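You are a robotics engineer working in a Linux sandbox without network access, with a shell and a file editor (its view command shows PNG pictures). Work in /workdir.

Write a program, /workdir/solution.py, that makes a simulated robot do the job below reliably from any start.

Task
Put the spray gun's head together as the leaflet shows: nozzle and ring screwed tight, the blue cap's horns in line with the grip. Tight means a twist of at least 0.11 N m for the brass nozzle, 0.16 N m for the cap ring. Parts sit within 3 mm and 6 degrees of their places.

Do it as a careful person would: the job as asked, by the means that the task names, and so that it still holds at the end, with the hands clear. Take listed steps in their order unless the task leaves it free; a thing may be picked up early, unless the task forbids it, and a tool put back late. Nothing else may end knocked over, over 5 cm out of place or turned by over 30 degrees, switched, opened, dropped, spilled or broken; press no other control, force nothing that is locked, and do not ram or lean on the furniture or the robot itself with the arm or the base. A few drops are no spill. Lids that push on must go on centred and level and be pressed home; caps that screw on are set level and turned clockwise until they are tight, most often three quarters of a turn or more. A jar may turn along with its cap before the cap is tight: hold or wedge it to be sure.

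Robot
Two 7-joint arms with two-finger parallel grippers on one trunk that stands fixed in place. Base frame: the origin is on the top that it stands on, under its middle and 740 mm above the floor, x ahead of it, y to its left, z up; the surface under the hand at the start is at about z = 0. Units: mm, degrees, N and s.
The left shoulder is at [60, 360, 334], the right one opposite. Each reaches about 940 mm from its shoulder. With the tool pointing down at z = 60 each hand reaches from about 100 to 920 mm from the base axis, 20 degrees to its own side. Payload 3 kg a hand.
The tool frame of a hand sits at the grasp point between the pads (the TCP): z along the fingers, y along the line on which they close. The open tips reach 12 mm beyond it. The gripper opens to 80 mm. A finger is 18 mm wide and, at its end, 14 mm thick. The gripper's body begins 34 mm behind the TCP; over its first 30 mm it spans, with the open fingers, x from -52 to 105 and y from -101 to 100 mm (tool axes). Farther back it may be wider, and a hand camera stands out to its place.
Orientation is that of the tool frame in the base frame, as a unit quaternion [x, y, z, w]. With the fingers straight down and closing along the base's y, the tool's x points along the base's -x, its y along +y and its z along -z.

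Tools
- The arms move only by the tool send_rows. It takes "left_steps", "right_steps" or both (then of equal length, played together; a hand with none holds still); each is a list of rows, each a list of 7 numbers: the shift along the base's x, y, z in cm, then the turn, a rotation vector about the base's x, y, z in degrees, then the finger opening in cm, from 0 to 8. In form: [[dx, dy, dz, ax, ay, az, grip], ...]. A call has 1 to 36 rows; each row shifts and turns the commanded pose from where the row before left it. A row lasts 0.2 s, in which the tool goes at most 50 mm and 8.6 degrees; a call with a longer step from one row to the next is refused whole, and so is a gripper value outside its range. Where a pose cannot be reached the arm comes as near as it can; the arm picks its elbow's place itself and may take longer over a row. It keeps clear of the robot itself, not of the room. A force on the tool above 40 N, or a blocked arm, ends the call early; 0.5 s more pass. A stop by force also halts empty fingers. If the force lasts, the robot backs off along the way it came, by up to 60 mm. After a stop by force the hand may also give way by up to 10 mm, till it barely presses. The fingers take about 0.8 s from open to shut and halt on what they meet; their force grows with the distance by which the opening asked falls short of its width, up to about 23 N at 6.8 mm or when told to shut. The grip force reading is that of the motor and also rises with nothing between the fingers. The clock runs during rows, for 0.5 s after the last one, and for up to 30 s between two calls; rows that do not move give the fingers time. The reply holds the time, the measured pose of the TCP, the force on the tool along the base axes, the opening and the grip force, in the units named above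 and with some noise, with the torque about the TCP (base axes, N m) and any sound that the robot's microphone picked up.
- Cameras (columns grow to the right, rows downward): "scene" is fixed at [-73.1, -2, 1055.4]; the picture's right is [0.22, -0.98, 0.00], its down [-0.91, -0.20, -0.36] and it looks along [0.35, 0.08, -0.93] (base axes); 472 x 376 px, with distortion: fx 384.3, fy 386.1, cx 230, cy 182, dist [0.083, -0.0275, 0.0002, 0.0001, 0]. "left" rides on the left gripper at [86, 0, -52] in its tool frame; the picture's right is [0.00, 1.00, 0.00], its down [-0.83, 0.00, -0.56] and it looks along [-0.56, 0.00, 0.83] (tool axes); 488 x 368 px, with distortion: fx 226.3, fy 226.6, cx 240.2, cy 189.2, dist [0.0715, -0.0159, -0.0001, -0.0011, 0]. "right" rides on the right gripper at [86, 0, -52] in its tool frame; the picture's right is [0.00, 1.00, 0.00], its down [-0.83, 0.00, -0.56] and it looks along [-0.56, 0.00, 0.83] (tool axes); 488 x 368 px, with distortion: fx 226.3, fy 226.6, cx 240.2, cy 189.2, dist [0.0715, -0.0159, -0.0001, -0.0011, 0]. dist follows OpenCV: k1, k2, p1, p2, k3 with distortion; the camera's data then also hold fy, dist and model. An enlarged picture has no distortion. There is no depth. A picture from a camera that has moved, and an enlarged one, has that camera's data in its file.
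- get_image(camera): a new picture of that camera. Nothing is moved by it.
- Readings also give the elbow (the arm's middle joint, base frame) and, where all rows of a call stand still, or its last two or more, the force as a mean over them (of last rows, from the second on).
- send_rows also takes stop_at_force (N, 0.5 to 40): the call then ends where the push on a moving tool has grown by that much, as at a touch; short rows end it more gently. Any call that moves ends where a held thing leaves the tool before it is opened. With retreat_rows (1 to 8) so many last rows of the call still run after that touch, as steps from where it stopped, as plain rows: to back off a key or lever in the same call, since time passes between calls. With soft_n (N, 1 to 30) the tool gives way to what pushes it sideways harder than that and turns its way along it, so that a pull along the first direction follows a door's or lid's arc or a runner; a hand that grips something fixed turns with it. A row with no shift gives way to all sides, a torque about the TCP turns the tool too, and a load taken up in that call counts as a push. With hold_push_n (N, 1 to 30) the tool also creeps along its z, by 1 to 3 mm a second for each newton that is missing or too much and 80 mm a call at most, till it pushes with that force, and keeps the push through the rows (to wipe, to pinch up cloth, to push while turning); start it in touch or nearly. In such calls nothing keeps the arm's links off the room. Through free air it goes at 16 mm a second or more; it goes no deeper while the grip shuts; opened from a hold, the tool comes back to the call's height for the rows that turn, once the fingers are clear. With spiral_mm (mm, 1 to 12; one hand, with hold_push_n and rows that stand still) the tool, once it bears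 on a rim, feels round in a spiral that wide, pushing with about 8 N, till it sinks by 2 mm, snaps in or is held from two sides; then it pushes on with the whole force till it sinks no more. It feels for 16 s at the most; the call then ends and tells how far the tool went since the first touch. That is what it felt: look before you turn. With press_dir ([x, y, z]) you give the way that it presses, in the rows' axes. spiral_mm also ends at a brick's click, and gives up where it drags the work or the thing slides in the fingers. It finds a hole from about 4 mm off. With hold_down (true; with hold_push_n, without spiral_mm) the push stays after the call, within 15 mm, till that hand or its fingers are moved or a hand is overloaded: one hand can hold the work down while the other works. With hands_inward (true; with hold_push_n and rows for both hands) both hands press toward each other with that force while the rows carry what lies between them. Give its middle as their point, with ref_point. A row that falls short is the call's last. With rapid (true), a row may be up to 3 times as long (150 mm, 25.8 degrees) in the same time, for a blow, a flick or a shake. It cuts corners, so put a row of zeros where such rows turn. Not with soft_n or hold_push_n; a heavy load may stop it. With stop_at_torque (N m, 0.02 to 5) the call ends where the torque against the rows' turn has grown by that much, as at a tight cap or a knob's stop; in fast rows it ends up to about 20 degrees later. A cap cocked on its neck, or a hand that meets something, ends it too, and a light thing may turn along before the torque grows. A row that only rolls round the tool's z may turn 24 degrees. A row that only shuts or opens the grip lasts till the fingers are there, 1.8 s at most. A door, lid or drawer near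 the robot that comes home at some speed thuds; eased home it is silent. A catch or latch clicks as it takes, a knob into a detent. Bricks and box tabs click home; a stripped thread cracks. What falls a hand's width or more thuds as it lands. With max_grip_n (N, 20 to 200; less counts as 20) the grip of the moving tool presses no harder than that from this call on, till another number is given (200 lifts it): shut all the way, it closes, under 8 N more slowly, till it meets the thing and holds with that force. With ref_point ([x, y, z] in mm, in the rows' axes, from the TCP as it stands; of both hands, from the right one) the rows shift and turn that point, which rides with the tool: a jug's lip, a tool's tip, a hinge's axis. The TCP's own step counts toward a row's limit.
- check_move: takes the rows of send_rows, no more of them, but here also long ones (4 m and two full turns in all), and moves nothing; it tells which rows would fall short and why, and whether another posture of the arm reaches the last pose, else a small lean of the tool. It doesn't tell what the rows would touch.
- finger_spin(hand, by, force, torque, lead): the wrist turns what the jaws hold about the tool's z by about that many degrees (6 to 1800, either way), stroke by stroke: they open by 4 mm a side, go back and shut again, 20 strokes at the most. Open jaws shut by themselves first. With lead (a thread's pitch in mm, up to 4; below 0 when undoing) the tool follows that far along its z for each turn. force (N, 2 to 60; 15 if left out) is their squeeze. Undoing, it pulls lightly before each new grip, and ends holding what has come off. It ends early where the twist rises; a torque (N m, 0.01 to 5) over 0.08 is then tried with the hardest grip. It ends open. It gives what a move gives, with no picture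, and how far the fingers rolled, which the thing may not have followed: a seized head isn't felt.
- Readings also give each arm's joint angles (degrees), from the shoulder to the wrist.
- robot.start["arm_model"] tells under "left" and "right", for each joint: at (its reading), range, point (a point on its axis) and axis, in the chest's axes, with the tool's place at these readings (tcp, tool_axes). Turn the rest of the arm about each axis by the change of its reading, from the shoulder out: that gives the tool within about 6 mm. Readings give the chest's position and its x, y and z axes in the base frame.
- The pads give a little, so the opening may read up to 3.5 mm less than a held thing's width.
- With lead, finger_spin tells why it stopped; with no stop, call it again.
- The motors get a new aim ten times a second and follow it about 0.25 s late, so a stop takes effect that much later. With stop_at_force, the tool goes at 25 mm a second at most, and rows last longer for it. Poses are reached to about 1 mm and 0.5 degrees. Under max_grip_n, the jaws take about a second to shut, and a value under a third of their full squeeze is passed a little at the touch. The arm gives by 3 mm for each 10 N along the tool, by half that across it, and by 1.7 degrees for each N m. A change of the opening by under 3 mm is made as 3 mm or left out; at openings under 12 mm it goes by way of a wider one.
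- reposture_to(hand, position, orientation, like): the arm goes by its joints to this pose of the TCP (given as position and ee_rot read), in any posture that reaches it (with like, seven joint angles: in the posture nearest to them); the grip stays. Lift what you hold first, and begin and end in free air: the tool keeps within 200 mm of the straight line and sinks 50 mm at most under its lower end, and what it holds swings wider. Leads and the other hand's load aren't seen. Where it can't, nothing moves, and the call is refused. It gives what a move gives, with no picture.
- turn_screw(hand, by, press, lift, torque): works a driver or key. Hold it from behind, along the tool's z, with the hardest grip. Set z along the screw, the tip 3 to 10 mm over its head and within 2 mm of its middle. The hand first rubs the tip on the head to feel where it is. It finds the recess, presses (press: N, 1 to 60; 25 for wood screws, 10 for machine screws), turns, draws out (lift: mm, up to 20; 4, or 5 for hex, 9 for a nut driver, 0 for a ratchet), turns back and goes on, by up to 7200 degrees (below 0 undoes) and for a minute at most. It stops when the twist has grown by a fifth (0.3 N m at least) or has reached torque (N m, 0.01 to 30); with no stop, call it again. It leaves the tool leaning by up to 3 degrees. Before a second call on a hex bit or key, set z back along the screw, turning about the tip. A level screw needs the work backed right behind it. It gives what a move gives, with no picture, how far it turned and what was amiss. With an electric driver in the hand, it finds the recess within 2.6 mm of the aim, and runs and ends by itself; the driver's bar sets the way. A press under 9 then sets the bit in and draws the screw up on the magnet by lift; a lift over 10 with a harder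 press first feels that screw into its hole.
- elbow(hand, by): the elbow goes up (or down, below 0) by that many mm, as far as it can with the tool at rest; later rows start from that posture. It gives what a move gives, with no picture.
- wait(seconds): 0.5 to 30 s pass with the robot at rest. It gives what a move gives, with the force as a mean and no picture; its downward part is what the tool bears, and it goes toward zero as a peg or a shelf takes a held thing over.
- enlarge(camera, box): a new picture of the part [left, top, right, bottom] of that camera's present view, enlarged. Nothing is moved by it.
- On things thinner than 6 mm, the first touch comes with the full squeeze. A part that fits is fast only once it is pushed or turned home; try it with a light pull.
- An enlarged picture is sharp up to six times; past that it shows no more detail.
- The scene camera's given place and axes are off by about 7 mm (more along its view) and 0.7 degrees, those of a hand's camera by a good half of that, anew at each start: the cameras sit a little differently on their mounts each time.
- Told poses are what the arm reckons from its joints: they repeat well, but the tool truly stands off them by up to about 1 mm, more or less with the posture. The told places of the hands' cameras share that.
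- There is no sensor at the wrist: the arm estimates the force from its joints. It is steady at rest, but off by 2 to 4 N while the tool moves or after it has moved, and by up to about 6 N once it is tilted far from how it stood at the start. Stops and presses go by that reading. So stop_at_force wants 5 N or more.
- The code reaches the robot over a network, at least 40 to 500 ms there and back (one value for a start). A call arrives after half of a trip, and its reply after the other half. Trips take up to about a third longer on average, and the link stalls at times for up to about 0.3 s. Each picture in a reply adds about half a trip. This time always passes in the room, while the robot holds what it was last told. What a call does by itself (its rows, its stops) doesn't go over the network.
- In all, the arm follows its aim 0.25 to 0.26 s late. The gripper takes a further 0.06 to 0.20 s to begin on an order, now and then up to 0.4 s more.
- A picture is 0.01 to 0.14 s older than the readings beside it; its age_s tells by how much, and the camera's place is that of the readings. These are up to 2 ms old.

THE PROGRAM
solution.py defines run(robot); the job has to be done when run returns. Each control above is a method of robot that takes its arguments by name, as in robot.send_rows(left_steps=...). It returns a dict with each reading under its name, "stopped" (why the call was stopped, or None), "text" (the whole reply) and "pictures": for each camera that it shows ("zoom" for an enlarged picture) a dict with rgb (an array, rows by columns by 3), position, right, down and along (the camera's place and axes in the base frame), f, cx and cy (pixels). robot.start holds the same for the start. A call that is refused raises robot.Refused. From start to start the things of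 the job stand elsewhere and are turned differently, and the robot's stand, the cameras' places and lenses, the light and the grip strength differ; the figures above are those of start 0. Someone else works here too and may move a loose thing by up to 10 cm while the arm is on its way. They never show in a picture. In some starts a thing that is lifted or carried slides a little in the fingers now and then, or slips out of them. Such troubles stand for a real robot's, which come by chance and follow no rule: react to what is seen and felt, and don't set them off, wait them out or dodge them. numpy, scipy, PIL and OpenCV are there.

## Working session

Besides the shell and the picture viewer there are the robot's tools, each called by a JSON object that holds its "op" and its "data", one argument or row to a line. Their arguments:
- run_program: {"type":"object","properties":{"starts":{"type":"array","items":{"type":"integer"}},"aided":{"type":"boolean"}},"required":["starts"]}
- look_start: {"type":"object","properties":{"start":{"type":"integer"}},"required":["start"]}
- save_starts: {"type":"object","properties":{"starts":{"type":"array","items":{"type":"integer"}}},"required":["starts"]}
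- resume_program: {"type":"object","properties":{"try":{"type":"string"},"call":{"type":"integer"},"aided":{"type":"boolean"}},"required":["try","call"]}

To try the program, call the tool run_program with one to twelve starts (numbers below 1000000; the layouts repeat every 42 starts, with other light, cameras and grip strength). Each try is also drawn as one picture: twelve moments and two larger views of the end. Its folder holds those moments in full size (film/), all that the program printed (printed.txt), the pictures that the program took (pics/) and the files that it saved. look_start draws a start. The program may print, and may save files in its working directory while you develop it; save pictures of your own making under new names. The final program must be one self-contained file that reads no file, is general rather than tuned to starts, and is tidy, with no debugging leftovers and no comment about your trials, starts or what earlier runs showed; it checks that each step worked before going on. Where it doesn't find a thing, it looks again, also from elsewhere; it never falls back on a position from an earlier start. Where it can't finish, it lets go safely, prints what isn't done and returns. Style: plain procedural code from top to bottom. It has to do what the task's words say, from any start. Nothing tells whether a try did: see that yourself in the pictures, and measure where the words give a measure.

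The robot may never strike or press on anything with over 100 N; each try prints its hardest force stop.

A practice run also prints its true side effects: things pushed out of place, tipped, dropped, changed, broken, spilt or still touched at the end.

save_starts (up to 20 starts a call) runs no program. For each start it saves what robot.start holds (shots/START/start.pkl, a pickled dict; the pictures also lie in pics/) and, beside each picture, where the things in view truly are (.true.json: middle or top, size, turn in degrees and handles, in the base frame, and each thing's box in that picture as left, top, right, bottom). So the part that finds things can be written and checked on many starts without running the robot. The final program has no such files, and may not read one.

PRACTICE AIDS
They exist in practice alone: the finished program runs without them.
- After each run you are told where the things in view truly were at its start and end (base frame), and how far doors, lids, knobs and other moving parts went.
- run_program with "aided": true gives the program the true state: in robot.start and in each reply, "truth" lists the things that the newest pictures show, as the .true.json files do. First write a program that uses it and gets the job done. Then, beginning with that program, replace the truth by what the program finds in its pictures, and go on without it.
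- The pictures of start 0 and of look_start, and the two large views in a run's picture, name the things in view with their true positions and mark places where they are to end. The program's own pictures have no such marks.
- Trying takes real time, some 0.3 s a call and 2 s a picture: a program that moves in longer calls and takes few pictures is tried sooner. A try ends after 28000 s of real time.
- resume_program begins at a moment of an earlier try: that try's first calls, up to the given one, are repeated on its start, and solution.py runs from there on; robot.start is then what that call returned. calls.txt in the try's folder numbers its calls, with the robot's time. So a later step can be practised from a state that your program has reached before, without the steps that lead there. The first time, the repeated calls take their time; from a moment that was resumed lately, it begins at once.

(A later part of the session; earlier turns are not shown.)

```bash
cd /workdir && cat src/e_look.py
```

```text
# ---------------------------------------------------------------- finding things

def measure_mount(w, hand):
    """Find how the hand's camera really sits, from the open fingers' pads in its picture."""
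    origin, told = (np.zeros(3), np.eye(3)), w.told_mount[hand]
    pads = wire_shape([(edge + [0, 40, 0]) * [1, side, 1] for edge in PAD_EDGES for side in (1, -1)])
    position, rotation = tool_pose(w, hand)
    views = [close_view(w, hand, position + side * 45 * rotation[:, 1], 27) for side in (1, -1)]
    shifts = grid(span(12, 0.8), span(12, 0.8), span(24, 1.6)) @ told[1].T
    scores = 0
    for view in views:
        view.pose, view.tool = told, None
        points, _, normals = visible_edges(view, pads, origin, 2.0)
        scores += edge_scores(view, project(view, points - shifts[:, None]), normals, 3)
    rough = shifted(told, shifts[scores.argmax()])
    numbers, shares = fit_edges(lambda x: [(view, nudged(rough, x), pads, origin) for view in views],
                                [5, 5, 5, 0.25, 0.25, 0.25], (1.0, 0.6, 0.4, 0.3), spacing=0.4)
    if shares.min() > 0.5:
        w.mount[hand] = nudged(rough, numbers)
    return shares.min() > 0.5


def look_down(w, point, hands=HANDS, height=520.0):
    """Bring a hand's camera high over the point; returns that hand, or None."""
    options = []
    for hand in hands:
        choices = grid([0, -30, 30, -60, 60, -90, 90, 180], [-32, -20], [0, 50, -50])
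        poses = [viewing_pose(w, hand, point, height + rise, yaw, lean, -32 - lean) for yaw, lean, rise in choices]
        options += free_options(w, hand, poses, np.abs(choices - [0, -32, 0]) @ [0.03, 0.05, 0.02])
    option = take_option(w, options)
    return option and option.hand


def calibrate_camera(w, hand):
    """Measure the camera's mount, against another background if the pads do not show well."""
    for x, y in ((320, 0), (250, 150), (250, -150)):
        if measure_mount(w, hand):
            return
        look_down(w, np.array([x, y, 0.0]), [hand])
    raise Trouble(f"the {hand} camera does not show its own fingers")


def planar(pose, x, y, yaw):
    return pose[0] + [x, y, 0], turn(EZ * yaw) @ pose[1]


def channels(view):
    """The logarithms of the red, green and blue pictures."""
    return np.moveaxis(np.log(cv2.GaussianBlur(view.rgb.astype(np.float32), (0, 0), 0.8) + 10), 2, 0)


def yellowness(view):
    red, green, blue = channels(view)
    return np.minimum(red, green) - blue


def largest_patch(mask):
    """The pixels (column, row) of the mask's largest patch."""
    count, labels, stats, _ = cv2.connectedComponentsWithStats(cv2.morphologyEx(np.uint8(mask), cv2.MORPH_OPEN, np.ones((3, 3))))
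    return np.argwhere(labels == 1 + stats[1:, -1].argmax())[:, ::-1] if count > 1 else np.zeros((0, 2))


def wood_in(view):
    red, _, blue = channels(view)
    return red - blue > np.median(red - blue) + 0.29


def find_board(view):
    """The pose of the wooden board, as far as it shows, and whether all of it does."""
    points = on_level(view, largest_patch(wood_in(view)), BOARD_SIZE[2])
    if len(points) < 1500:
        return None, False
    middle, size, yaw = cv2.minAreaRect(np.float32(points[:, :2]))
    yaw = (yaw + 90 * (size[0] > size[1]) + 90) % 180 - 90
    rough = np.array([*middle, BOARD_SIZE[2] / 2]), turn(EZ * yaw)
    numbers, shares = fit_edges(lambda x: [(view, view.pose, SHAPES["board"], planar(rough, *x))], [15, 15, 3], (16, 10, 6, 5), spacing=6)
    return planar(rough, *numbers), shares[0] > 0.4 and np.abs(sorted(size) - BOARD_SIZE[:2]).max() < 45


def leaflet_pose(x, y, yaw):
    return np.array([x, y, 0.0]), turn(EZ * yaw) @ turn(EY * LEAFLET_LEAN)


def find_leaflet(view, board):
    """The pose of the leaflet behind the board, from where its pale face begins; or None."""
    half, height = LEAFLET_SIZE[0] / 2, LEAFLET_SIZE[1]
    # The lower edge, the two sides, and the lower edge's line beyond the corners, where no edge may show.
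    rim = np.array([(0, y, 0) for y in np.linspace(-half + 10, half - 10, 20)]
                   + [(0, side * half, z) for side in (1, -1) for z in np.linspace(10, height / 2, 10)]
                   + [(0, side * (half + y), 0) for side in (1, -1) for y in np.linspace(10, 70, 5)])
    inward = np.array([EZ] * 20 + [-EY] * 10 + [EY] * 10 + [EZ] * 10)
    light = np.dstack(channels(view))
    blocked = behind_fingers(view, on_level(view, grid(range(view.size[1]), range(view.size[0]))[:, ::-1], 0))
    usable = cv2.erode(np.float32(~blocked.reshape(view.size[::-1]) & view.rgb.any(2)), np.ones((7, 7)))
    best = np.array([board[0][0] + 220, board[0][1], 0])
    for reach, step, depth in (((130, 420, 30), (5, 10, 3), 7), ((8, 14, 3), (1, 2, 0.5), 3)):
        trials = best + grid(*map(span, reach, step))
        rotations = turn(trials[:, 2:] * EZ) @ turn(EY * LEAFLET_LEAN)
        within, beyond = (project(view, (trials * [1, 1, 0])[:, None] + (rim + side * depth * inward) @ rotations.transpose(0, 2, 1))
                          for side in (1, -1))
        rise = (sample(light, within) - sample(light, beyond)).min(-1)
        edges = np.clip(rise / 0.25, -1, 1) * sample(usable, within) * sample(usable, beyond)
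        scores = edges[:, :40].mean(1) - np.maximum(edges[:, 40:], 0).mean(1) / 2
        best = trials[scores.argmax()]
    return leaflet_pose(*best) if scores.max() > 0.3 else None


def find_gun(w, hand, view):
    """The pose of the gun's head over its stand's plate, or None."""
    plate = top_rim(*PLATE)
    middle, shifts = w.board[0] * [1, 1, 0] + EZ * HEAD_HEIGHT, grid(span(70, 5), span(180, 5), [0]) @ w.board[1].T
    rough = max((best_shift(view, plate, (middle - 40 * turn(EZ * yaw) @ EY, turn(EZ * yaw)), shifts, 4.0, 60)
                 for yaw in range(0, 180, 4)), key=lambda found: found[1])[0]
    view = close_view(w, hand, rough[0] + rough[1] @ [0, 40, -70], 130)
    numbers, shares = fit_edges(lambda x: [(view, view.pose, plate, planar(rough, *x))], [8, 8, 3], (8, 5, 3, 2), spacing=3)
    ends = [compose(planar(rough, *numbers), end) for end in ((np.zeros(3), np.eye(3)), (80 * EY, turn(EZ * 180)))]
    gun = max((best_shift(view, SHAPES["head"], end, grid(span(6, 1), span(6, 1), [0]), 1.0) for end in ends),
              key=lambda found: found[1])[0]
    gun, share = fit_pose([close_view(w, hand, gun[0], 30)], SHAPES["head"], gun, (2, 2, 0.3), 0.01)
    return gun if min(shares[0], share) > 0.4 else None


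def solid_corners(solid):
    if len(solid) == 2:
        return grid(*zip(*solid)).astype(float)
    a, b, radius = np.array(solid[0], float), np.array(solid[1], float), solid[2]
    rim = turn(np.outer(np.arange(0, 360, 30), EZ)) @ EX * radius * 1.04 @ swing(EZ, b - a).T
    return np.vstack([a + rim, b + rim])


def silhouette(view, points):
    """Which pixels the convex hull of the points covers, as far as it lies in front of the camera."""
    mask = np.zeros(view.rgb.shape[:2], np.uint8)
    depth = local(points, view.pose)[:, 2:] - 15
    front = depth[:, 0] > 0
    if front.any():
        share = depth[front] / (depth[front] - depth[~front, None])
        cuts = points[front] + (points[~front, None] - points[front]) * share
        pixels = project(view, np.vstack([points[front], cuts.reshape(-1, 3)]))
        corners = cv2.convexHull(np.float32(pixels))
        frame = np.float32([(-9, -9), (view.size[0] + 9, -9), view.size + 9, (-9, view.size[1] + 9)])
        area, shown = cv2.intersectConvexConvex(corners, frame)
        if area > 0:
            cv2.fillConvexPoly(mask, np.int32(np.round(shown)), 1)
    return mask > 0


def open_ground(w, view):
    """Which pixels show the board or the table, rather than the gun, the leaflet or the robot."""
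    base = np.zeros(3), np.eye(3)
    things = [(base, MAST_SOLIDS), (w.gun, GUN_SOLIDS + [((0, 0, 0), (0, 0, w.stack_top), w.stack_radius + 3)])]
    things += [(base, foot_solids(arm)) for arm in w.arms.values()] + [(w.board, OFF_THE_TABLE)]
    if w.leaflet is not None:
        half = LEAFLET_SIZE[0] / 2 + 3
        things.append((w.leaflet, [((0, -half, -2), (1, half, LEAFLET_SIZE[1]))]))
    if view.tool is not None:
        things.append((view.tool, [((-x, side * (view.width / 2 + inner), near), (x, side * (view.width / 2 + outer), far))
                                   for side in (1, -1) for x, inner, outer, near, far in FINGER_BOXES]))
    covered = np.any([silhouette(view, pose[0] + solid_corners(solid) @ pose[1].T) for pose, solids in things for solid in solids], 0)
    return cv2.erode(np.uint8(view.rgb.any(2) & ~covered), np.ones((5, 5), np.uint8))


def standing_out(image, scale, size):
    """By how much things up to this size in mm rise above their surroundings."""
    shrink = min(1.5 / scale, 1)
    wide, narrow = (np.ones((2 * int(scale * shrink * across / 2) + 1,) * 2, np.uint8) for across in (62, size))
    rim = max(len(wide), len(narrow))
    small = np.pad(cv2.resize(image, None, fx=shrink, fy=shrink, interpolation=cv2.INTER_AREA), rim, "edge")
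    ground = cv2.morphologyEx(cv2.morphologyEx(small, cv2.MORPH_CLOSE, wide), cv2.MORPH_OPEN, narrow)
    return image - cv2.resize(ground[rim:-rim, rim:-rim], image.shape[::-1])


def likeness(w, view, name, scale):
    """Per pixel, from 0 to 1: how much it looks like the part, at scale pixels to the mm."""
    red, green, blue = channels(view)
    if name == "seal":
        value = standing_out(np.minimum(red, blue), scale, 36) / 0.2 - 0.1 - 5 * np.maximum(np.abs(red - blue) - 0.2, 0)
    elif name == "nozzle":
        value = (yellowness(view) - w.wood_yellowness - 0.06) / 0.15
    elif name == "ring":
        value = standing_out(-np.maximum(red, blue), scale, 70) / 0.3 - 0.2 - 2 * np.abs(red - blue)
    else:
        value = (red - green - 0.4 if name == "baffle" else blue - red - 0.3) / 0.2
    return np.clip(value, 0, 1)


def sightings(w, view, name):
    """Places in the view that look like the part: (strength, point), the likeliest first."""
    nearest = on_level(view, view.size / 2, 15.0)
    scale = view.focal / local(nearest, view.pose)[2]
    strength = cv2.GaussianBlur(likeness(w, view, name, scale) * open_ground(w, view), (0, 0), 0.75 * scale * SHAPES[name].radius)
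    found = []
    for _ in range(5):
        _, peak, _, pixel = cv2.minMaxLoc(strength)
        point = on_level(view, pixel, 15.0)
        if peak > 0.1 and beside_board(w, point) < 330:
            found.append((peak, point))
        cv2.circle(strength, pixel, int(scale * 2.6 * SHAPES[name].radius), 0, -1)
    return found


def settled(w, name, pose, eye):
    """The pose moved along the line of sight till the part rests on the board or the table."""
    hull = pose[0] + SHAPES[name].hull @ pose[1].T
    lowest = hull[:, 2].min()
    level = ground_level(w, hull[hull[:, 2] < lowest + 4].mean(0), 3)
    way = middle_of(name, pose) - eye
    return shifted(pose, way * (level - lowest) / way[2])


def lying_ways(name):
    """Rotations in which the part may lie: on a face, on its side or across the board's edge."""
    axes = [(tilt, heading) for tilt, first in ((17, 0), (30, 15), (43, 0)) for heading in range(first, 360, 30)]
    for tilt in RESTING_TILTS[name]:
        axes += [(tilt, heading) for heading in range(0, 1 if tilt % 180 == 0 else 180 if name in REVERSIBLE else 360, 12)]
    return [turn(EZ * heading) @ turn(EY * tilt) @ turn(EZ * roll)
            for tilt, heading in axes for roll in ((0,) if SHAPES[name].round else range(0, 180, 30))]


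def unsupported(w, name, pose):
    """Whether the part could not stay in this pose, since it leans on nothing."""
    tilt = tilt_of(pose)
    resting = np.abs(np.array(RESTING_TILTS[name]) - (min(tilt, 180 - tilt) if name in REVERSIBLE else tilt)).min() < 8
    return not resting and np.ptp(ground_level(w, pose[0] + SHAPES[name].hull @ pose[1].T * 1.15, 0)) == 0


def recognise(w, view, name, point, rotations):
    """The pose of the part near the point, from these rough rotations; None if it is not there."""
    shape, eye = SHAPES[name], view.pose[0]
    scale = view.focal / np.linalg.norm(point - eye)
    shown = open_ground(w, view) * silhouette(view, point + grid(*[(-shape.radius - 17, shape.radius + 17)] * 2, [-15, 15])) > 0
    alike = likeness(w, view, name, scale) * shown
    shifts = grid(span(10, 1.25), span(10, 1.25), [0])

    def colours(pose):
        """How much of the outline the part's colour fills, and how much of that colour the outline holds."""
        within = alike[shown & silhouette(view, pose[0] + shape.hull @ pose[1].T)]
        return within.sum() / max(len(within), 1), within.sum() / max(alike.sum(), 1)

    def merit(found):
        pose, edges = found
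        return edges + np.dot(colours(pose), (0.5, 1.5)) - 0.15 * (unsupported(w, name, pose) or tilt_of(pose) > 135)

    def refined(pose):
        give = 15 if tilt_of(pose) > 5 else 4
        for reaches, lift in (((2.5, 1.8, 1.2), 1.5), ((1.2, 0.8, 0.5, 0.4), 1.0 if give > 4 else 0.1)):
            pose, share = fit_pose([view], shape, settled(w, name, pose, eye), (5, 5, lift), give, reaches=reaches)
        return pose, share

    def guess(middle, rotation):
        return best_shift(view, shape, settled(w, name, (middle - rotation[:, 2] * shape.height / 2, rotation), eye), shifts, 1.0, 120)

    fits = [refined(pose) for pose, _ in sorted((guess(point, rotation) for rotation in rotations), key=merit)[-8:]]
    pose, share = max(fits, key=merit)
    if share < 0.6:
        fits += [refined(guess(middle_of(name, pose), turn(10 * way) @ pose[1])[0]) for way in (EX, -EX, EY, -EY)]
        pose, share = max(fits, key=merit)
    fill, held = colours(pose)
    print('   recognise', name, middle_of(name, pose), round(tilt_of(pose)), np.round(np.array([share, fill, held]) * 100))  #DBG
    if name in REVERSIBLE and tilt_of(pose) > 90:
        pose = compose(pose, (EZ * shape.height, turn(EX * 180)))
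    if tilt_of(pose) < 6:
        rotation = swing(pose[1][:, 2], EZ) @ pose[1]
        pose = middle_of(name, pose) - EZ * shape.height / 2, rotation
    return pose if share > 0.42 and fill > 0.1 and 3 * share + fill + held > 3 else None


def spot_parts(w, hand, view, names):
    """Take a close look at whatever looks like one of these parts in the view, and note those that are."""
    for name in names:
        for _, point in sightings(w, view, name):
            pose = recognise(w, close_view(w, hand, point, 40), name, point, lying_ways(name))
            if pose:
                w.parts[name] = pose
                break


def loose_parts(w):
    return [name for name in ORDER if name not in w.seated]


def survey(w):
    """Find the board, the leaflet, the gun and the loose parts from high above."""
    places = [np.array([310.0, y, 0]) for y in (0, -450, 450, -200, 200)]
    for _ in range(8):
        point = places.pop(0) if places else np.array([400.0, 0, 0])
        hand = look_down(w, point, height=540)
        view = hand and wide_view(w, hand)
        board, whole = find_board(view) if view else (None, False)
        if board is None:
            continue
        above = board[0] * [1, 1, 0] + 30 * EX
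        if np.linalg.norm((above - point) * [2, 1, 1]) > 150:
            places.insert(0, above)
        elif whole:
            w.board, w.leaflet = board, find_leaflet(view, board)
            w.wood_yellowness = np.median(yellowness(view)[wood_in(view)])
            gun = find_gun(w, hand, view)
            if gun:
                w.gun = gun
                spot_parts(w, hand, view, loose_parts(w))
                return
            places.insert(0, above + np.array([-40, 40, 0]) * (1 if point[1] < above[1] + 20 else -1))
    raise Trouble("the gun is not to be seen")


def forget(w, name):
    if name in w.parts:
        w.last_seen[name] = w.parts.pop(name)[0]


def search(w, name):
    """Look for a part, from over where it was and then from all round the board; tells whether it was found."""
    middle = w.board[0] * [1, 1, 0]
    places = [(0, 0, 540), (-90, 250, 420), (-90, -250, 420), (130, 220, 460), (130, -220, 460), (-110, 0, 400), (120, 0, 460),
              (50, 520, 500), (50, -520, 500)]
    forget(w, name)
    if name in w.last_seen:
        places.insert(0, (*(w.last_seen[name] - middle)[:2] * 0.7, 450))
    for x, y, height in places:
        hand = look_down(w, middle + [x, y, 0], height=height)
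        if hand:
            spot_parts(w, hand, wide_view(w, hand), loose_parts(w))
            if name in w.parts:
                return True
    return False


def look_closely(w, hand, name):
    """Measure a part again, and the board's edge beside it; tells whether it was still there."""
    middle = middle_of(name, w.parts[name])
    view = close_view(w, hand, middle, SHAPES[name].radius + 24)
    pose = recognise(w, view, name, middle, [w.parts[name][1]] + lying_ways(name))
    if pose:
        w.parts[name] = pose
        numbers, shares = fit_edges(lambda x: [(view, view.pose, SHAPES["board"], planar(w.board, *x, 0))], [2, 2], (3, 2, 1.2),
                                    [(SHAPES[name], pose)], 1.5)
        print('   board', numbers, shares)  #DBG
        if shares[0] > 0.5:
            w.board = planar(w.board, *numbers, 0)
    return pose is not None


def find_held(view, name, held):
    """The pose in the tool of the part between the fingers, and whether it has slid or swung; no pose if it does not show."""
    shape, spin = SHAPES[name], 0.01 if SHAPES[name].round else 8

    def moved(pose, numbers):
        pivot = middle_of(name, pose)
        swung = turn(numbers[3:5] @ np.eye(3)[:2])
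        return compose(view.tool, (pivot + numbers[:3] + swung @ (pose[0] - pivot), swung @ pose[1] @ turn(EZ * numbers[5])))

    def refined(pitches, shifts, spread):
        rough = max((best_shift(view, shape, moved(held, np.array([0, 0, 0, 0, pitch, 0])), shifts @ view.tool[1].T, 0.7, 140)
                     for pitch in pitches), key=lambda guess: guess[1])[0]
        rough = compose(inverse(view.tool), rough)
        numbers, shares = fit_edges(lambda x: [(view, view.pose, shape, moved(rough, x))], spread, (1.5, 1.0, 0.6, 0.4), spacing=0.6)
        return shares[0], compose(inverse(view.tool), moved(rough, numbers))

    def merit(fit):
        """The farther the part would have slid and swung, the better its edges have to show."""
        slip = np.linalg.norm(middle_of(name, fit[1]) - middle_of(name, held)) + angle(fit[1][1][:, 2], held[1][:, 2]) / 5
        return fit[0] - 0.04 - 0.03 * np.clip(slip - 2, 0, 8)

    kept = refined([0], np.zeros((1, 3)), [0.5, 0.3, 0.5, 0.7, 1.5, spin])
    loose = max((refined(pitch + span(8, 8), grid(span(9, 0.7), [0], span(10, 0.7)), [1.5, 0.3, 1.5, 1, 8, spin])
                 for pitch in span(48, 24)), key=merit)
    print('   held', name, held[0], *[f"| {p[0]} ax{p[1][:2, 2] * 57.3} y{np.degrees(np.arctan2(p[1][1,0],p[1][1,1])):.0f} {s:.2f}" for s, p in (kept, loose)])  #DBG
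    share, pose = loose if merit(loose) > kept[0] else kept
    return pose if share > 0.4 else None, share > kept[0]


def head_shapes(w, but=None):
    """The head and the parts that are on it: name, shape and pose."""
    return [("head", SHAPES["head"], w.gun)] + [(name, SHAPES[name], compose(w.gun, pose))
                                                 for name, pose in w.seated.items() if name != but]


def find_head(w, view, cover=None, but=None):
    """Measure again where the head is, with the parts on it; tells whether it shows where it should."""
    def covers(shift):
        return [(shape, shifted(pose, shift)) for _, shape, pose in head_shapes(w)] + ([cover] if cover else [])

    counts = np.array([len(visible_edges(view, shape, pose, 0.7, covers(0))[0]) for _, shape, pose in head_shapes(w, but)])
    shown, weights = list(itertools.compress(head_shapes(w, but), counts > 45)), counts[counts > 45]
    if not shown:
        return False

    def refined(rough):
        def staging(numbers):
            return [(view, view.pose, shape, shifted(pose, rough + numbers[:3] + play))
                    for (_, shape, pose), play in zip(shown, numbers[3:].reshape(-1, 3))]

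        spread = [1.5, 1.5, 0.3] + [play for name, _, _ in shown for play in PLAY[name]]
        numbers, shares = fit_edges(staging, spread, (1.2, 0.8, 0.5, 0.4), covers(rough), 0.5)
        return np.sum(shares * weights) / weights.sum(), rough + numbers[:3]

    shifts = grid(span(4.5, 0.5), span(4.5, 0.5), [0])
    scores = weights @ [shift_scores(view, shape, pose, shifts, 0.7, 120, covers(0)) for _, shape, pose in shown]
    share, shift = max(refined(np.zeros(3)), refined(shifts[scores.argmax()]), key=lambda fit: fit[0])
    print('   head', w.gun[0] + shift, shift, round(share, 2))  #DBG
    if share > 0.4:
        w.gun = shifted(w.gun, shift)
    return share > 0.4


def find_on_gun(w, view, name):
    """The pose, in the gun's frame, of a part that is on the head, well or askew; None if it does not show there."""
    shape, covers = SHAPES[name], [(shape, pose) for _, shape, pose in head_shapes(w, name)]
    yaws, levels = [0] if shape.round else range(0, 180, 8), np.arange(HOME[name] - 2, 30, 0.6)

    def guess(rotations, shifts):
        return max((best_shift(view, shape, compose(w.gun, (np.zeros(3), rotation)), shifts, 0.7, 200, covers)
                    for rotation in rotations), key=lambda found: found[1])[0]

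    def refined(pose, spread, give):
        return fit_pose([view], shape, pose, spread, give, covers, reaches=(1.2, 0.8, 0.5, 0.4), spacing=0.5)

    upright = guess([turn(EZ * yaw) for yaw in yaws], grid([0], [0], levels))
    pose, share = max((refined(shifted(upright, EZ * rise), (*PLAY[name][:2], 2), 0.3) for rise in span(0.9, 0.9)),
                      key=lambda fit: fit[1])
    if share < 0.5 or local(pose[0], w.gun)[2] > SET_ON[name] + 2:
        for heading in range(0, 360, 45):
            tilted = [turn(turn(EZ * heading) @ EX * tilt) @ turn(EZ * yaw) for tilt in (7, 15, 25) for yaw in yaws[::3]]
            askew = refined(guess(tilted, grid(span(4, 1), span(4, 1), levels[::2])), (1, 1, 2), 8)
            if askew[1] > max(share + 0.08, 0.5):
                pose, share = askew
    scale = view.focal / np.linalg.norm(pose[0] - view.pose[0])
    within = likeness(w, view, name, scale)[silhouette(view, pose[0] + shape.hull @ pose[1].T)]
    coloured = name in ("seal", "ring") or within.sum() > 0.15 * len(within)
    pose = compose(inverse(w.gun), pose)
    print('   on gun', name, pose[0], rotvec(pose[1]), round(share, 2), round(float(within.mean()), 2))  #DBG
    return pose if share > 0.43 and coloured else None
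```

```bash
cd /workdir && cat src/f_plan.py
```

```text
# ---------------------------------------------------------------- choosing grips

# Where the fingers may take a part: its radius there, and from which height to which.
GRIP_ZONES = {"seal": (9.3, 0.0, 9.0), "nozzle": (9.6, 0.0, 10.5), "baffle": (16.5, 0.0, 9.0),
              "cap": (13.5, 3.5, 22.0), "ring": (22.2, 7.5, 19.0)}
# From up to this tilt a part drops onto its lower face when it is let go.
RIGHTING_TILT = {"seal": 45.0, "nozzle": 33.0, "baffle": 50.0, "cap": 36.0, "ring": 45.0}
EITHER_HAND = dict.fromkeys(HANDS, 0.0)
STAND_OFF = 50.0
LIFT = 15.0
TIP = 11.2
PAD_CORNERS = np.array([(x, 0, z) for x in (-9, 9) for z in (-5.5, TIP)], float)


def tilt_of(pose):
    return angle(pose[1][:, 2], EZ)


def middle_of(name, pose):
    return pose[0] + pose[1][:, 2] * SHAPES[name].height / 2


def stand_off(pose):
    return shifted(pose, -pose[1][:, 2] * STAND_OFF)


def parts_gap(w, balls, but):
    solids = [(pose[0], pose[0] + pose[1][:, 2] * SHAPES[name].height, SHAPES[name].radius)
              for name, pose in w.parts.items() if name != but]
    return (solids_distance(balls[..., :3], solids) - balls[..., 3]).min(-1) if solids else np.full(balls.shape[:-2], 99.0)


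def hand_slack(w, name, positions, rotations, widths):
    """By how much the hand clears its surroundings at these poses, with the fingers at each of the widths."""
    body = place_balls(HAND_BALLS, positions, rotations)
    fingers = place_balls(np.vstack([finger_balls(width) for width in widths]), positions, rotations)
    return np.min([ground_gap(w, body) - 2.5, gun_gap(w, body) - 2.5, room_gap(w, body) - 2.5, parts_gap(w, body, name) - 2,
                   gun_gap(w, fingers) - 2, room_gap(w, fingers) - 2, parts_gap(w, fingers, name) - 1.5], 0)


def tip_gap(w, positions, rotations, widths):
    """How far the finger tips stay off the table and, with some margin sideways, off the board."""
    x, y, z = np.meshgrid([-9, -4.5, 0, 4.5, 9], np.arange(min(widths) / 2, max(widths) / 2 + 15.9, 2), [TIP, 5, -2])
    points = np.c_[x.ravel(), np.minimum(y.ravel(), max(widths) / 2 + 14), z.ravel()]
    points = np.vstack([points, points * [1, -1, 1]]) @ np.swapaxes(rotations, -1, -2) + positions[..., None, :]
    return (points[..., 2] - ground_level(w, points, 1.5)).min(-1)


RELEASE_LEANS = np.arange(-48.0, 31, 1.5)
RELEASE_UPS = np.array([leaning(0, lean)[2] for lean in RELEASE_LEANS])
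RELEASE_HEIGHTS = np.maximum(1.0 - (PAD_CORNERS @ RELEASE_UPS.T).min(0),
                             5.0 - (HAND_BALLS[:, :3] @ RELEASE_UPS.T - HAND_BALLS[:, 3:]).min(0))


def release_for(name, origins, rotation):
    """How to lean the tool so that a part held at these origins is set down upright, or else flat on its side.

    Returns for each the lean, the part's tilt, the TCP's height over the surface and a cost.
    """
    tilts = angle(RELEASE_UPS, rotation[:, 2])
    depths = -origins @ RELEASE_UPS.T - (SHAPES[name].hull @ rotation.T @ RELEASE_UPS.T).min(0)
    heights = np.maximum(depths + 0.3, RELEASE_HEIGHTS)
    costs = np.where(tilts < RIGHTING_TILT[name], 5 * (tilts / RIGHTING_TILT[name]) ** 2, 14 + ((tilts - 90) / 12) ** 2) \
        + ((heights - depths) / 3) ** 2 + np.abs(RELEASE_LEANS) / 100
    best = costs.argmin(-1)
    return RELEASE_LEANS[best], tilts[best], np.take_along_axis(heights, best[..., None], -1)[..., 0], costs.min(-1)


def depth_on_pad(points):
    """How far points in the tool's frame lie inside the outline of a pad."""
    return np.minimum(9 - np.abs(points[..., 0]), np.minimum(points[..., 2] + 5.5, TIP - points[..., 2]))


def side_grips(name, pitch, seating):
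    """Ways to hold the part across its axis, pitched between the pads: poses in the tool and their costs."""
    _, low, high = GRIP_ZONES[name]
    rotation = turn(EY * pitch) @ DOWN
    axis = rotation[:, 2]
    middles = np.array([(x, 0, z) for x in np.arange(-7.5, 8, 1.5) for z in np.arange(0, 14, 0.5)])
    origins = middles - axis * (low + high) / 2
    depth = depth_on_pad(origins[:, None] + axis * np.linspace(low, high, 12)[:, None])
    cover = np.clip(depth / 3, 0, 1).mean(1) * (high - low) / min(high - low, 13)
    keep = cover > 0.3
    if seating or name == "cap":
        keep &= ((PAD_CORNERS - origins[:, None]) @ axis).min(1) > low + (0.9 if seating else 0)
    costs = 6 * (1 - np.minimum(cover, 1)) ** 2 + 0.01 * np.abs(middles[:, 2] - 4) + (0.06 if seating else 0.01) * middles[:, 0] ** 2
    return origins[keep], rotation, costs[keep]


def across_grips(name, pose, pitches, seating):
    """Grips across the part's axis; each is the tool's rotation, origins of the part in it, their costs and the width held."""
    axis, tilt = pose[1][:, 2], tilt_of(pose)
    level = unit(np.cross(EZ, axis)) if tilt > 3 else unit(np.cross(EY, axis))
    rolls = [r + half for r in (-12, 0, 12) for half in (0, 180)] if 55 < tilt < 125 else range(0, 360, 15)
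    for pitch in pitches:
        origins, rotation, costs = side_grips(name, pitch, seating)
        costs = costs + (0.5 * abs(pitch) if seating else release_for(name, origins, rotation)[3])
        for roll in rolls if len(origins) else ():
            closing = turn(axis * roll) @ level
            tool = np.array([np.cross(closing, axis), closing, axis]).T @ rotation.T
            if angle(tool[:, 2], -EZ) < 48:
                yield tool, origins, costs, 2 * GRIP_ZONES[name][0]


def seating_grips(name, pose):
    """Grips with which the part can be put on the gun."""
    return across_grips(name, pose, (0, -6, 6) if tilt_of(pose) < 55 else (), True)


def turning_grips(name, pose):
    """Grips with which the part can be stood up, or at least be laid down better."""
    axis, height = pose[1][:, 2], SHAPES[name].height
    yield from across_grips(name, pose, np.arange(-180, 180, 4.5) if tilt_of(pose) > 55 else range(-90, 91, 9), False)
    for side, lean in itertools.product((1, -1), (0, -15, 15)) if 55 < tilt_of(pose) < 125 and name != "cap" else ():
        ahead = turn(axis * lean) @ unit(axis * axis[2] - EZ)
        origins = grid(span(4, 2), [-side * height / 2], range(9))
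        costs = 2 + 0.1 * np.abs(origins[:, 0]) + 0.02 * origins[:, 2] ** 2 + release_for(name, origins, swing(EZ, side * EY))[3]
        yield np.array([np.cross(side * axis, ahead), side * axis, ahead]).T, origins, costs, height


def carrying_grips(name, pose):
    """Grips at any angle to the part, good only for carrying it out of a tight place."""
    offsets = grid(span(7.5, 2.5), [0], np.arange(0, 11, 1.2))
    for yaw, lean, roll in grid(range(0, 360, 15), span(39, 13), span(26, 13)):
        tool = leaning(yaw, lean) @ turn(EX * roll)
        hull = SHAPES[name].hull @ pose[1].T @ tool
        left, right = (hull[side * hull[:, 1] > (side * hull[:, 1]).max() - 1].mean(0) for side in (1, -1))
        origins = offsets - (left + right) / 2
        depth = np.minimum(depth_on_pad(origins + left), depth_on_pad(origins + right))
        keep = depth > 1
        if keep.any():
            costs = 10 + (angle(left - right, EY) / 15) ** 2 + 6 * np.clip(1 - depth / 6, 0, 1) ** 2
            yield tool, origins[keep], costs[keep], np.ptp(hull[:, 1])


def roomiest(w, name, positions, tool, widths, costs):
    """The best of these places for the TCP, by their costs and the room round the hand on its way: place and cost."""
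    def slack_at(some):
        way = positions[some, None] + grid([0, LIFT], np.linspace(0, STAND_OFF, 3)) @ [EZ, -tool[:, 2]]
        return hand_slack(w, name, way, tool, widths).min(1)

    some = np.array([costs.argmin()])
    slack = slack_at(some)
    if -14 < slack[0] < 3.5:
        sideways = tool @ (turn(np.outer(range(0, 360, 45), EY)) @ EX).T
        some = np.unique(np.r_[some, (costs[:, None] - positions @ sideways).argmin(0)])
        slack = slack_at(some)
    costs = np.where(slack > 0, costs[some] + 1.5 * np.maximum(1 - slack / 11, 0) + 6 * np.maximum(1 - slack / 3.5, 0), np.inf)
    return positions[some[costs.argmin()]], costs.min()


def find_grips(w, name, pose, family):
    """Those grips of a family that touch nothing else, cheapest first."""
    grips = []
    for tool, origins, costs, width in family(name, pose):
        positions = pose[0] - origins @ tool.T
        for play, extra in ((14, 0.0), (8, 0.7)):
            widths = (width - 1, width + play)
            gap = tip_gap(w, positions, tool, widths)
            keep = (gap > 1.0) & (costs < 25)
            if keep.any():
                position, cost = roomiest(w, name, positions[keep], tool, widths, (costs + 0.5 * np.clip(2 - gap, 0, 1))[keep])
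                if np.isfinite(cost):
                    grips.append(SimpleNamespace(pose=(position, tool), width=width, opening=width + play, family=family,
                                                 cost=cost + extra + (angle(tool[:, 2], -EZ) / 45) ** 2))
                    break
    return sorted(grips, key=lambda grip: grip.cost)


def grip_options(w, grips, hands, most=40):
    """Arm options for the grips, cheapest first; each carries its grip. hands holds a cost for each hand."""
    options = []
    for first in range(0, len(grips), most):
        batch = grips[first:first + most]
        paths = [[stand_off(g.pose), shifted(stand_off(g.pose), EZ * LIFT), g.pose] for g in batch]
        for hand, cost in hands.items():
            for option in reach_options(w, hand, paths, cost + np.array([g.cost for g in batch])):
                option.grip = batch[option.index]
                options.append(option)
        if options and min(option.cost for option in options) < batch[-1].cost + 7:
            break
    return sorted(options, key=lambda option: option.cost)


def plan_pick(w, name, pose):
    """Options for taking the part straight to the gun or, where those are poor, for laying it down better."""
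    options = []
    for family, hands, extra, enough in ((seating_grips, w.fitters, 0, 14), (turning_grips, EITHER_HAND, 8, 33),
                                         (carrying_grips, EITHER_HAND, 16, 0)):
        options += grip_options(w, find_grips(w, name, pose, family), {hand: cost + extra for hand, cost in hands.items()})
        if any(option.cost < enough for option in options):
            break
    return sorted(options, key=lambda option: option.cost)


def free_spots(w, name):
    """Level places on the board and the table round it, with a cost for what stands near."""
    spots = (w.board[0] + grid(span(200, 25), span(360, 30), [0]) @ w.board[1].T) * [1, 1, 0]
    spots[:, 2], beside = ground_level(w, spots, 0), beside_board(w, spots)
    balls = np.c_[spots + 20 * EZ, np.zeros(len(spots))][:, None]
    tall = np.concatenate([balls, balls + [0, 0, 60, 0]], 1)
    near = np.min([gun_gap(w, tall) - 35, room_gap(w, tall) - 35, parts_gap(w, balls, name) - 25, 1.5 * np.abs(beside) - 25]
                  + [np.linalg.norm(spots - arm.foot, axis=1) - 200 for arm in w.arms.values()], 0) - SHAPES[name].radius / 2
    keep = (near > 10) & (spots[:, 0] > 120) & (ground_level(w, spots, 40) <= BOARD_SIZE[2])
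    return spots[keep], 4 * np.clip(1 - near[keep] / 60, 0, 1) + (beside[keep] > 0)


def plan_set_down(w, hand, name, held, width):
    """Options for setting the held part down where it is easy to take up again."""
    lean, tilt, height, _ = release_for(name, *held)
    spots, costs = free_spots(w, name)
    reach = {h: np.linalg.norm(spots - w.arms[h].foot, axis=1) for h in HANDS}
    awkward = {h: np.clip((np.abs(reach[h] - 520) - 130) / 50, 0, 9) ** 2 for h in HANDS}
    costs = costs + awkward[hand] + np.min([awkward[h] for h in w.fitters], 0) \
        + np.linalg.norm(spots - tool_pose(w, hand)[0], axis=1) / 65
    chosen = []
    for k in np.argsort(costs):
        if len(chosen) < 8 and all(np.linalg.norm(spots[k] - spots[j]) > 50 for j in chosen):
            chosen.append(k)
    poses, pose_costs = [], []
    for k, yaw in itertools.product(chosen, range(0, 360, 30)):
        rotation = leaning(yaw, lean)
        poses.append((spots[k] + EZ * height - rotation @ middle_of(name, held) * [1, 1, 0], rotation))
        pose_costs.append(costs[k])
    positions, rotations = np.array([p[0] for p in poses]), np.array([p[1] for p in poses])
    slack = np.min([hand_slack(w, name, positions + EZ * rise, rotations, (width, width + 16)) for rise in (0, 25, 50)], 0)
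    pose_costs = np.where(slack > 3, pose_costs, np.inf)
    options, verdicts, good = reach_options(w, hand, [[shifted(p, EZ * STAND_OFF), p] for p in poses], pose_costs), {}, []
    for option in options:
        if option.index not in verdicts and len(verdicts) < 14:
            position, rotation = compose(option.pose, held)
            upright = tilt < RIGHTING_TILT[name]
            axis = EZ if upright else unit(rotation[:, 2] * [1, 1, 0])
            level = option.pose[0][2] - height
            lying = (position * [1, 1, 0] + EZ * (level + (0 if upright else SHAPES[name].radius)), swing(EZ, axis))
            grips = find_grips(w, name, lying, seating_grips if upright else turning_grips)
            later = grip_options(w, grips, w.fitters if upright else EITHER_HAND)
            verdicts[option.index] = later[0].cost - (0 if upright else 6) if later else np.inf
        option.cost += verdicts.get(option.index, np.inf)
        if np.isfinite(option.cost):
            good.append(option)
            if verdicts[option.index] < 7 and len(good) >= 4:
                break
    good.sort(key=lambda option: option.cost)
    best = np.inf
    for option in good:
        route = option.cost < min(best, good[0].cost + 8) and joint_route(w, hand, option.joints, riding_balls(w, hand), 0)
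        option.cost += 1.5 * drop_risk(w, hand, np.array(route)).max() if route else 8
        best = min(best, option.cost)
    return good
```

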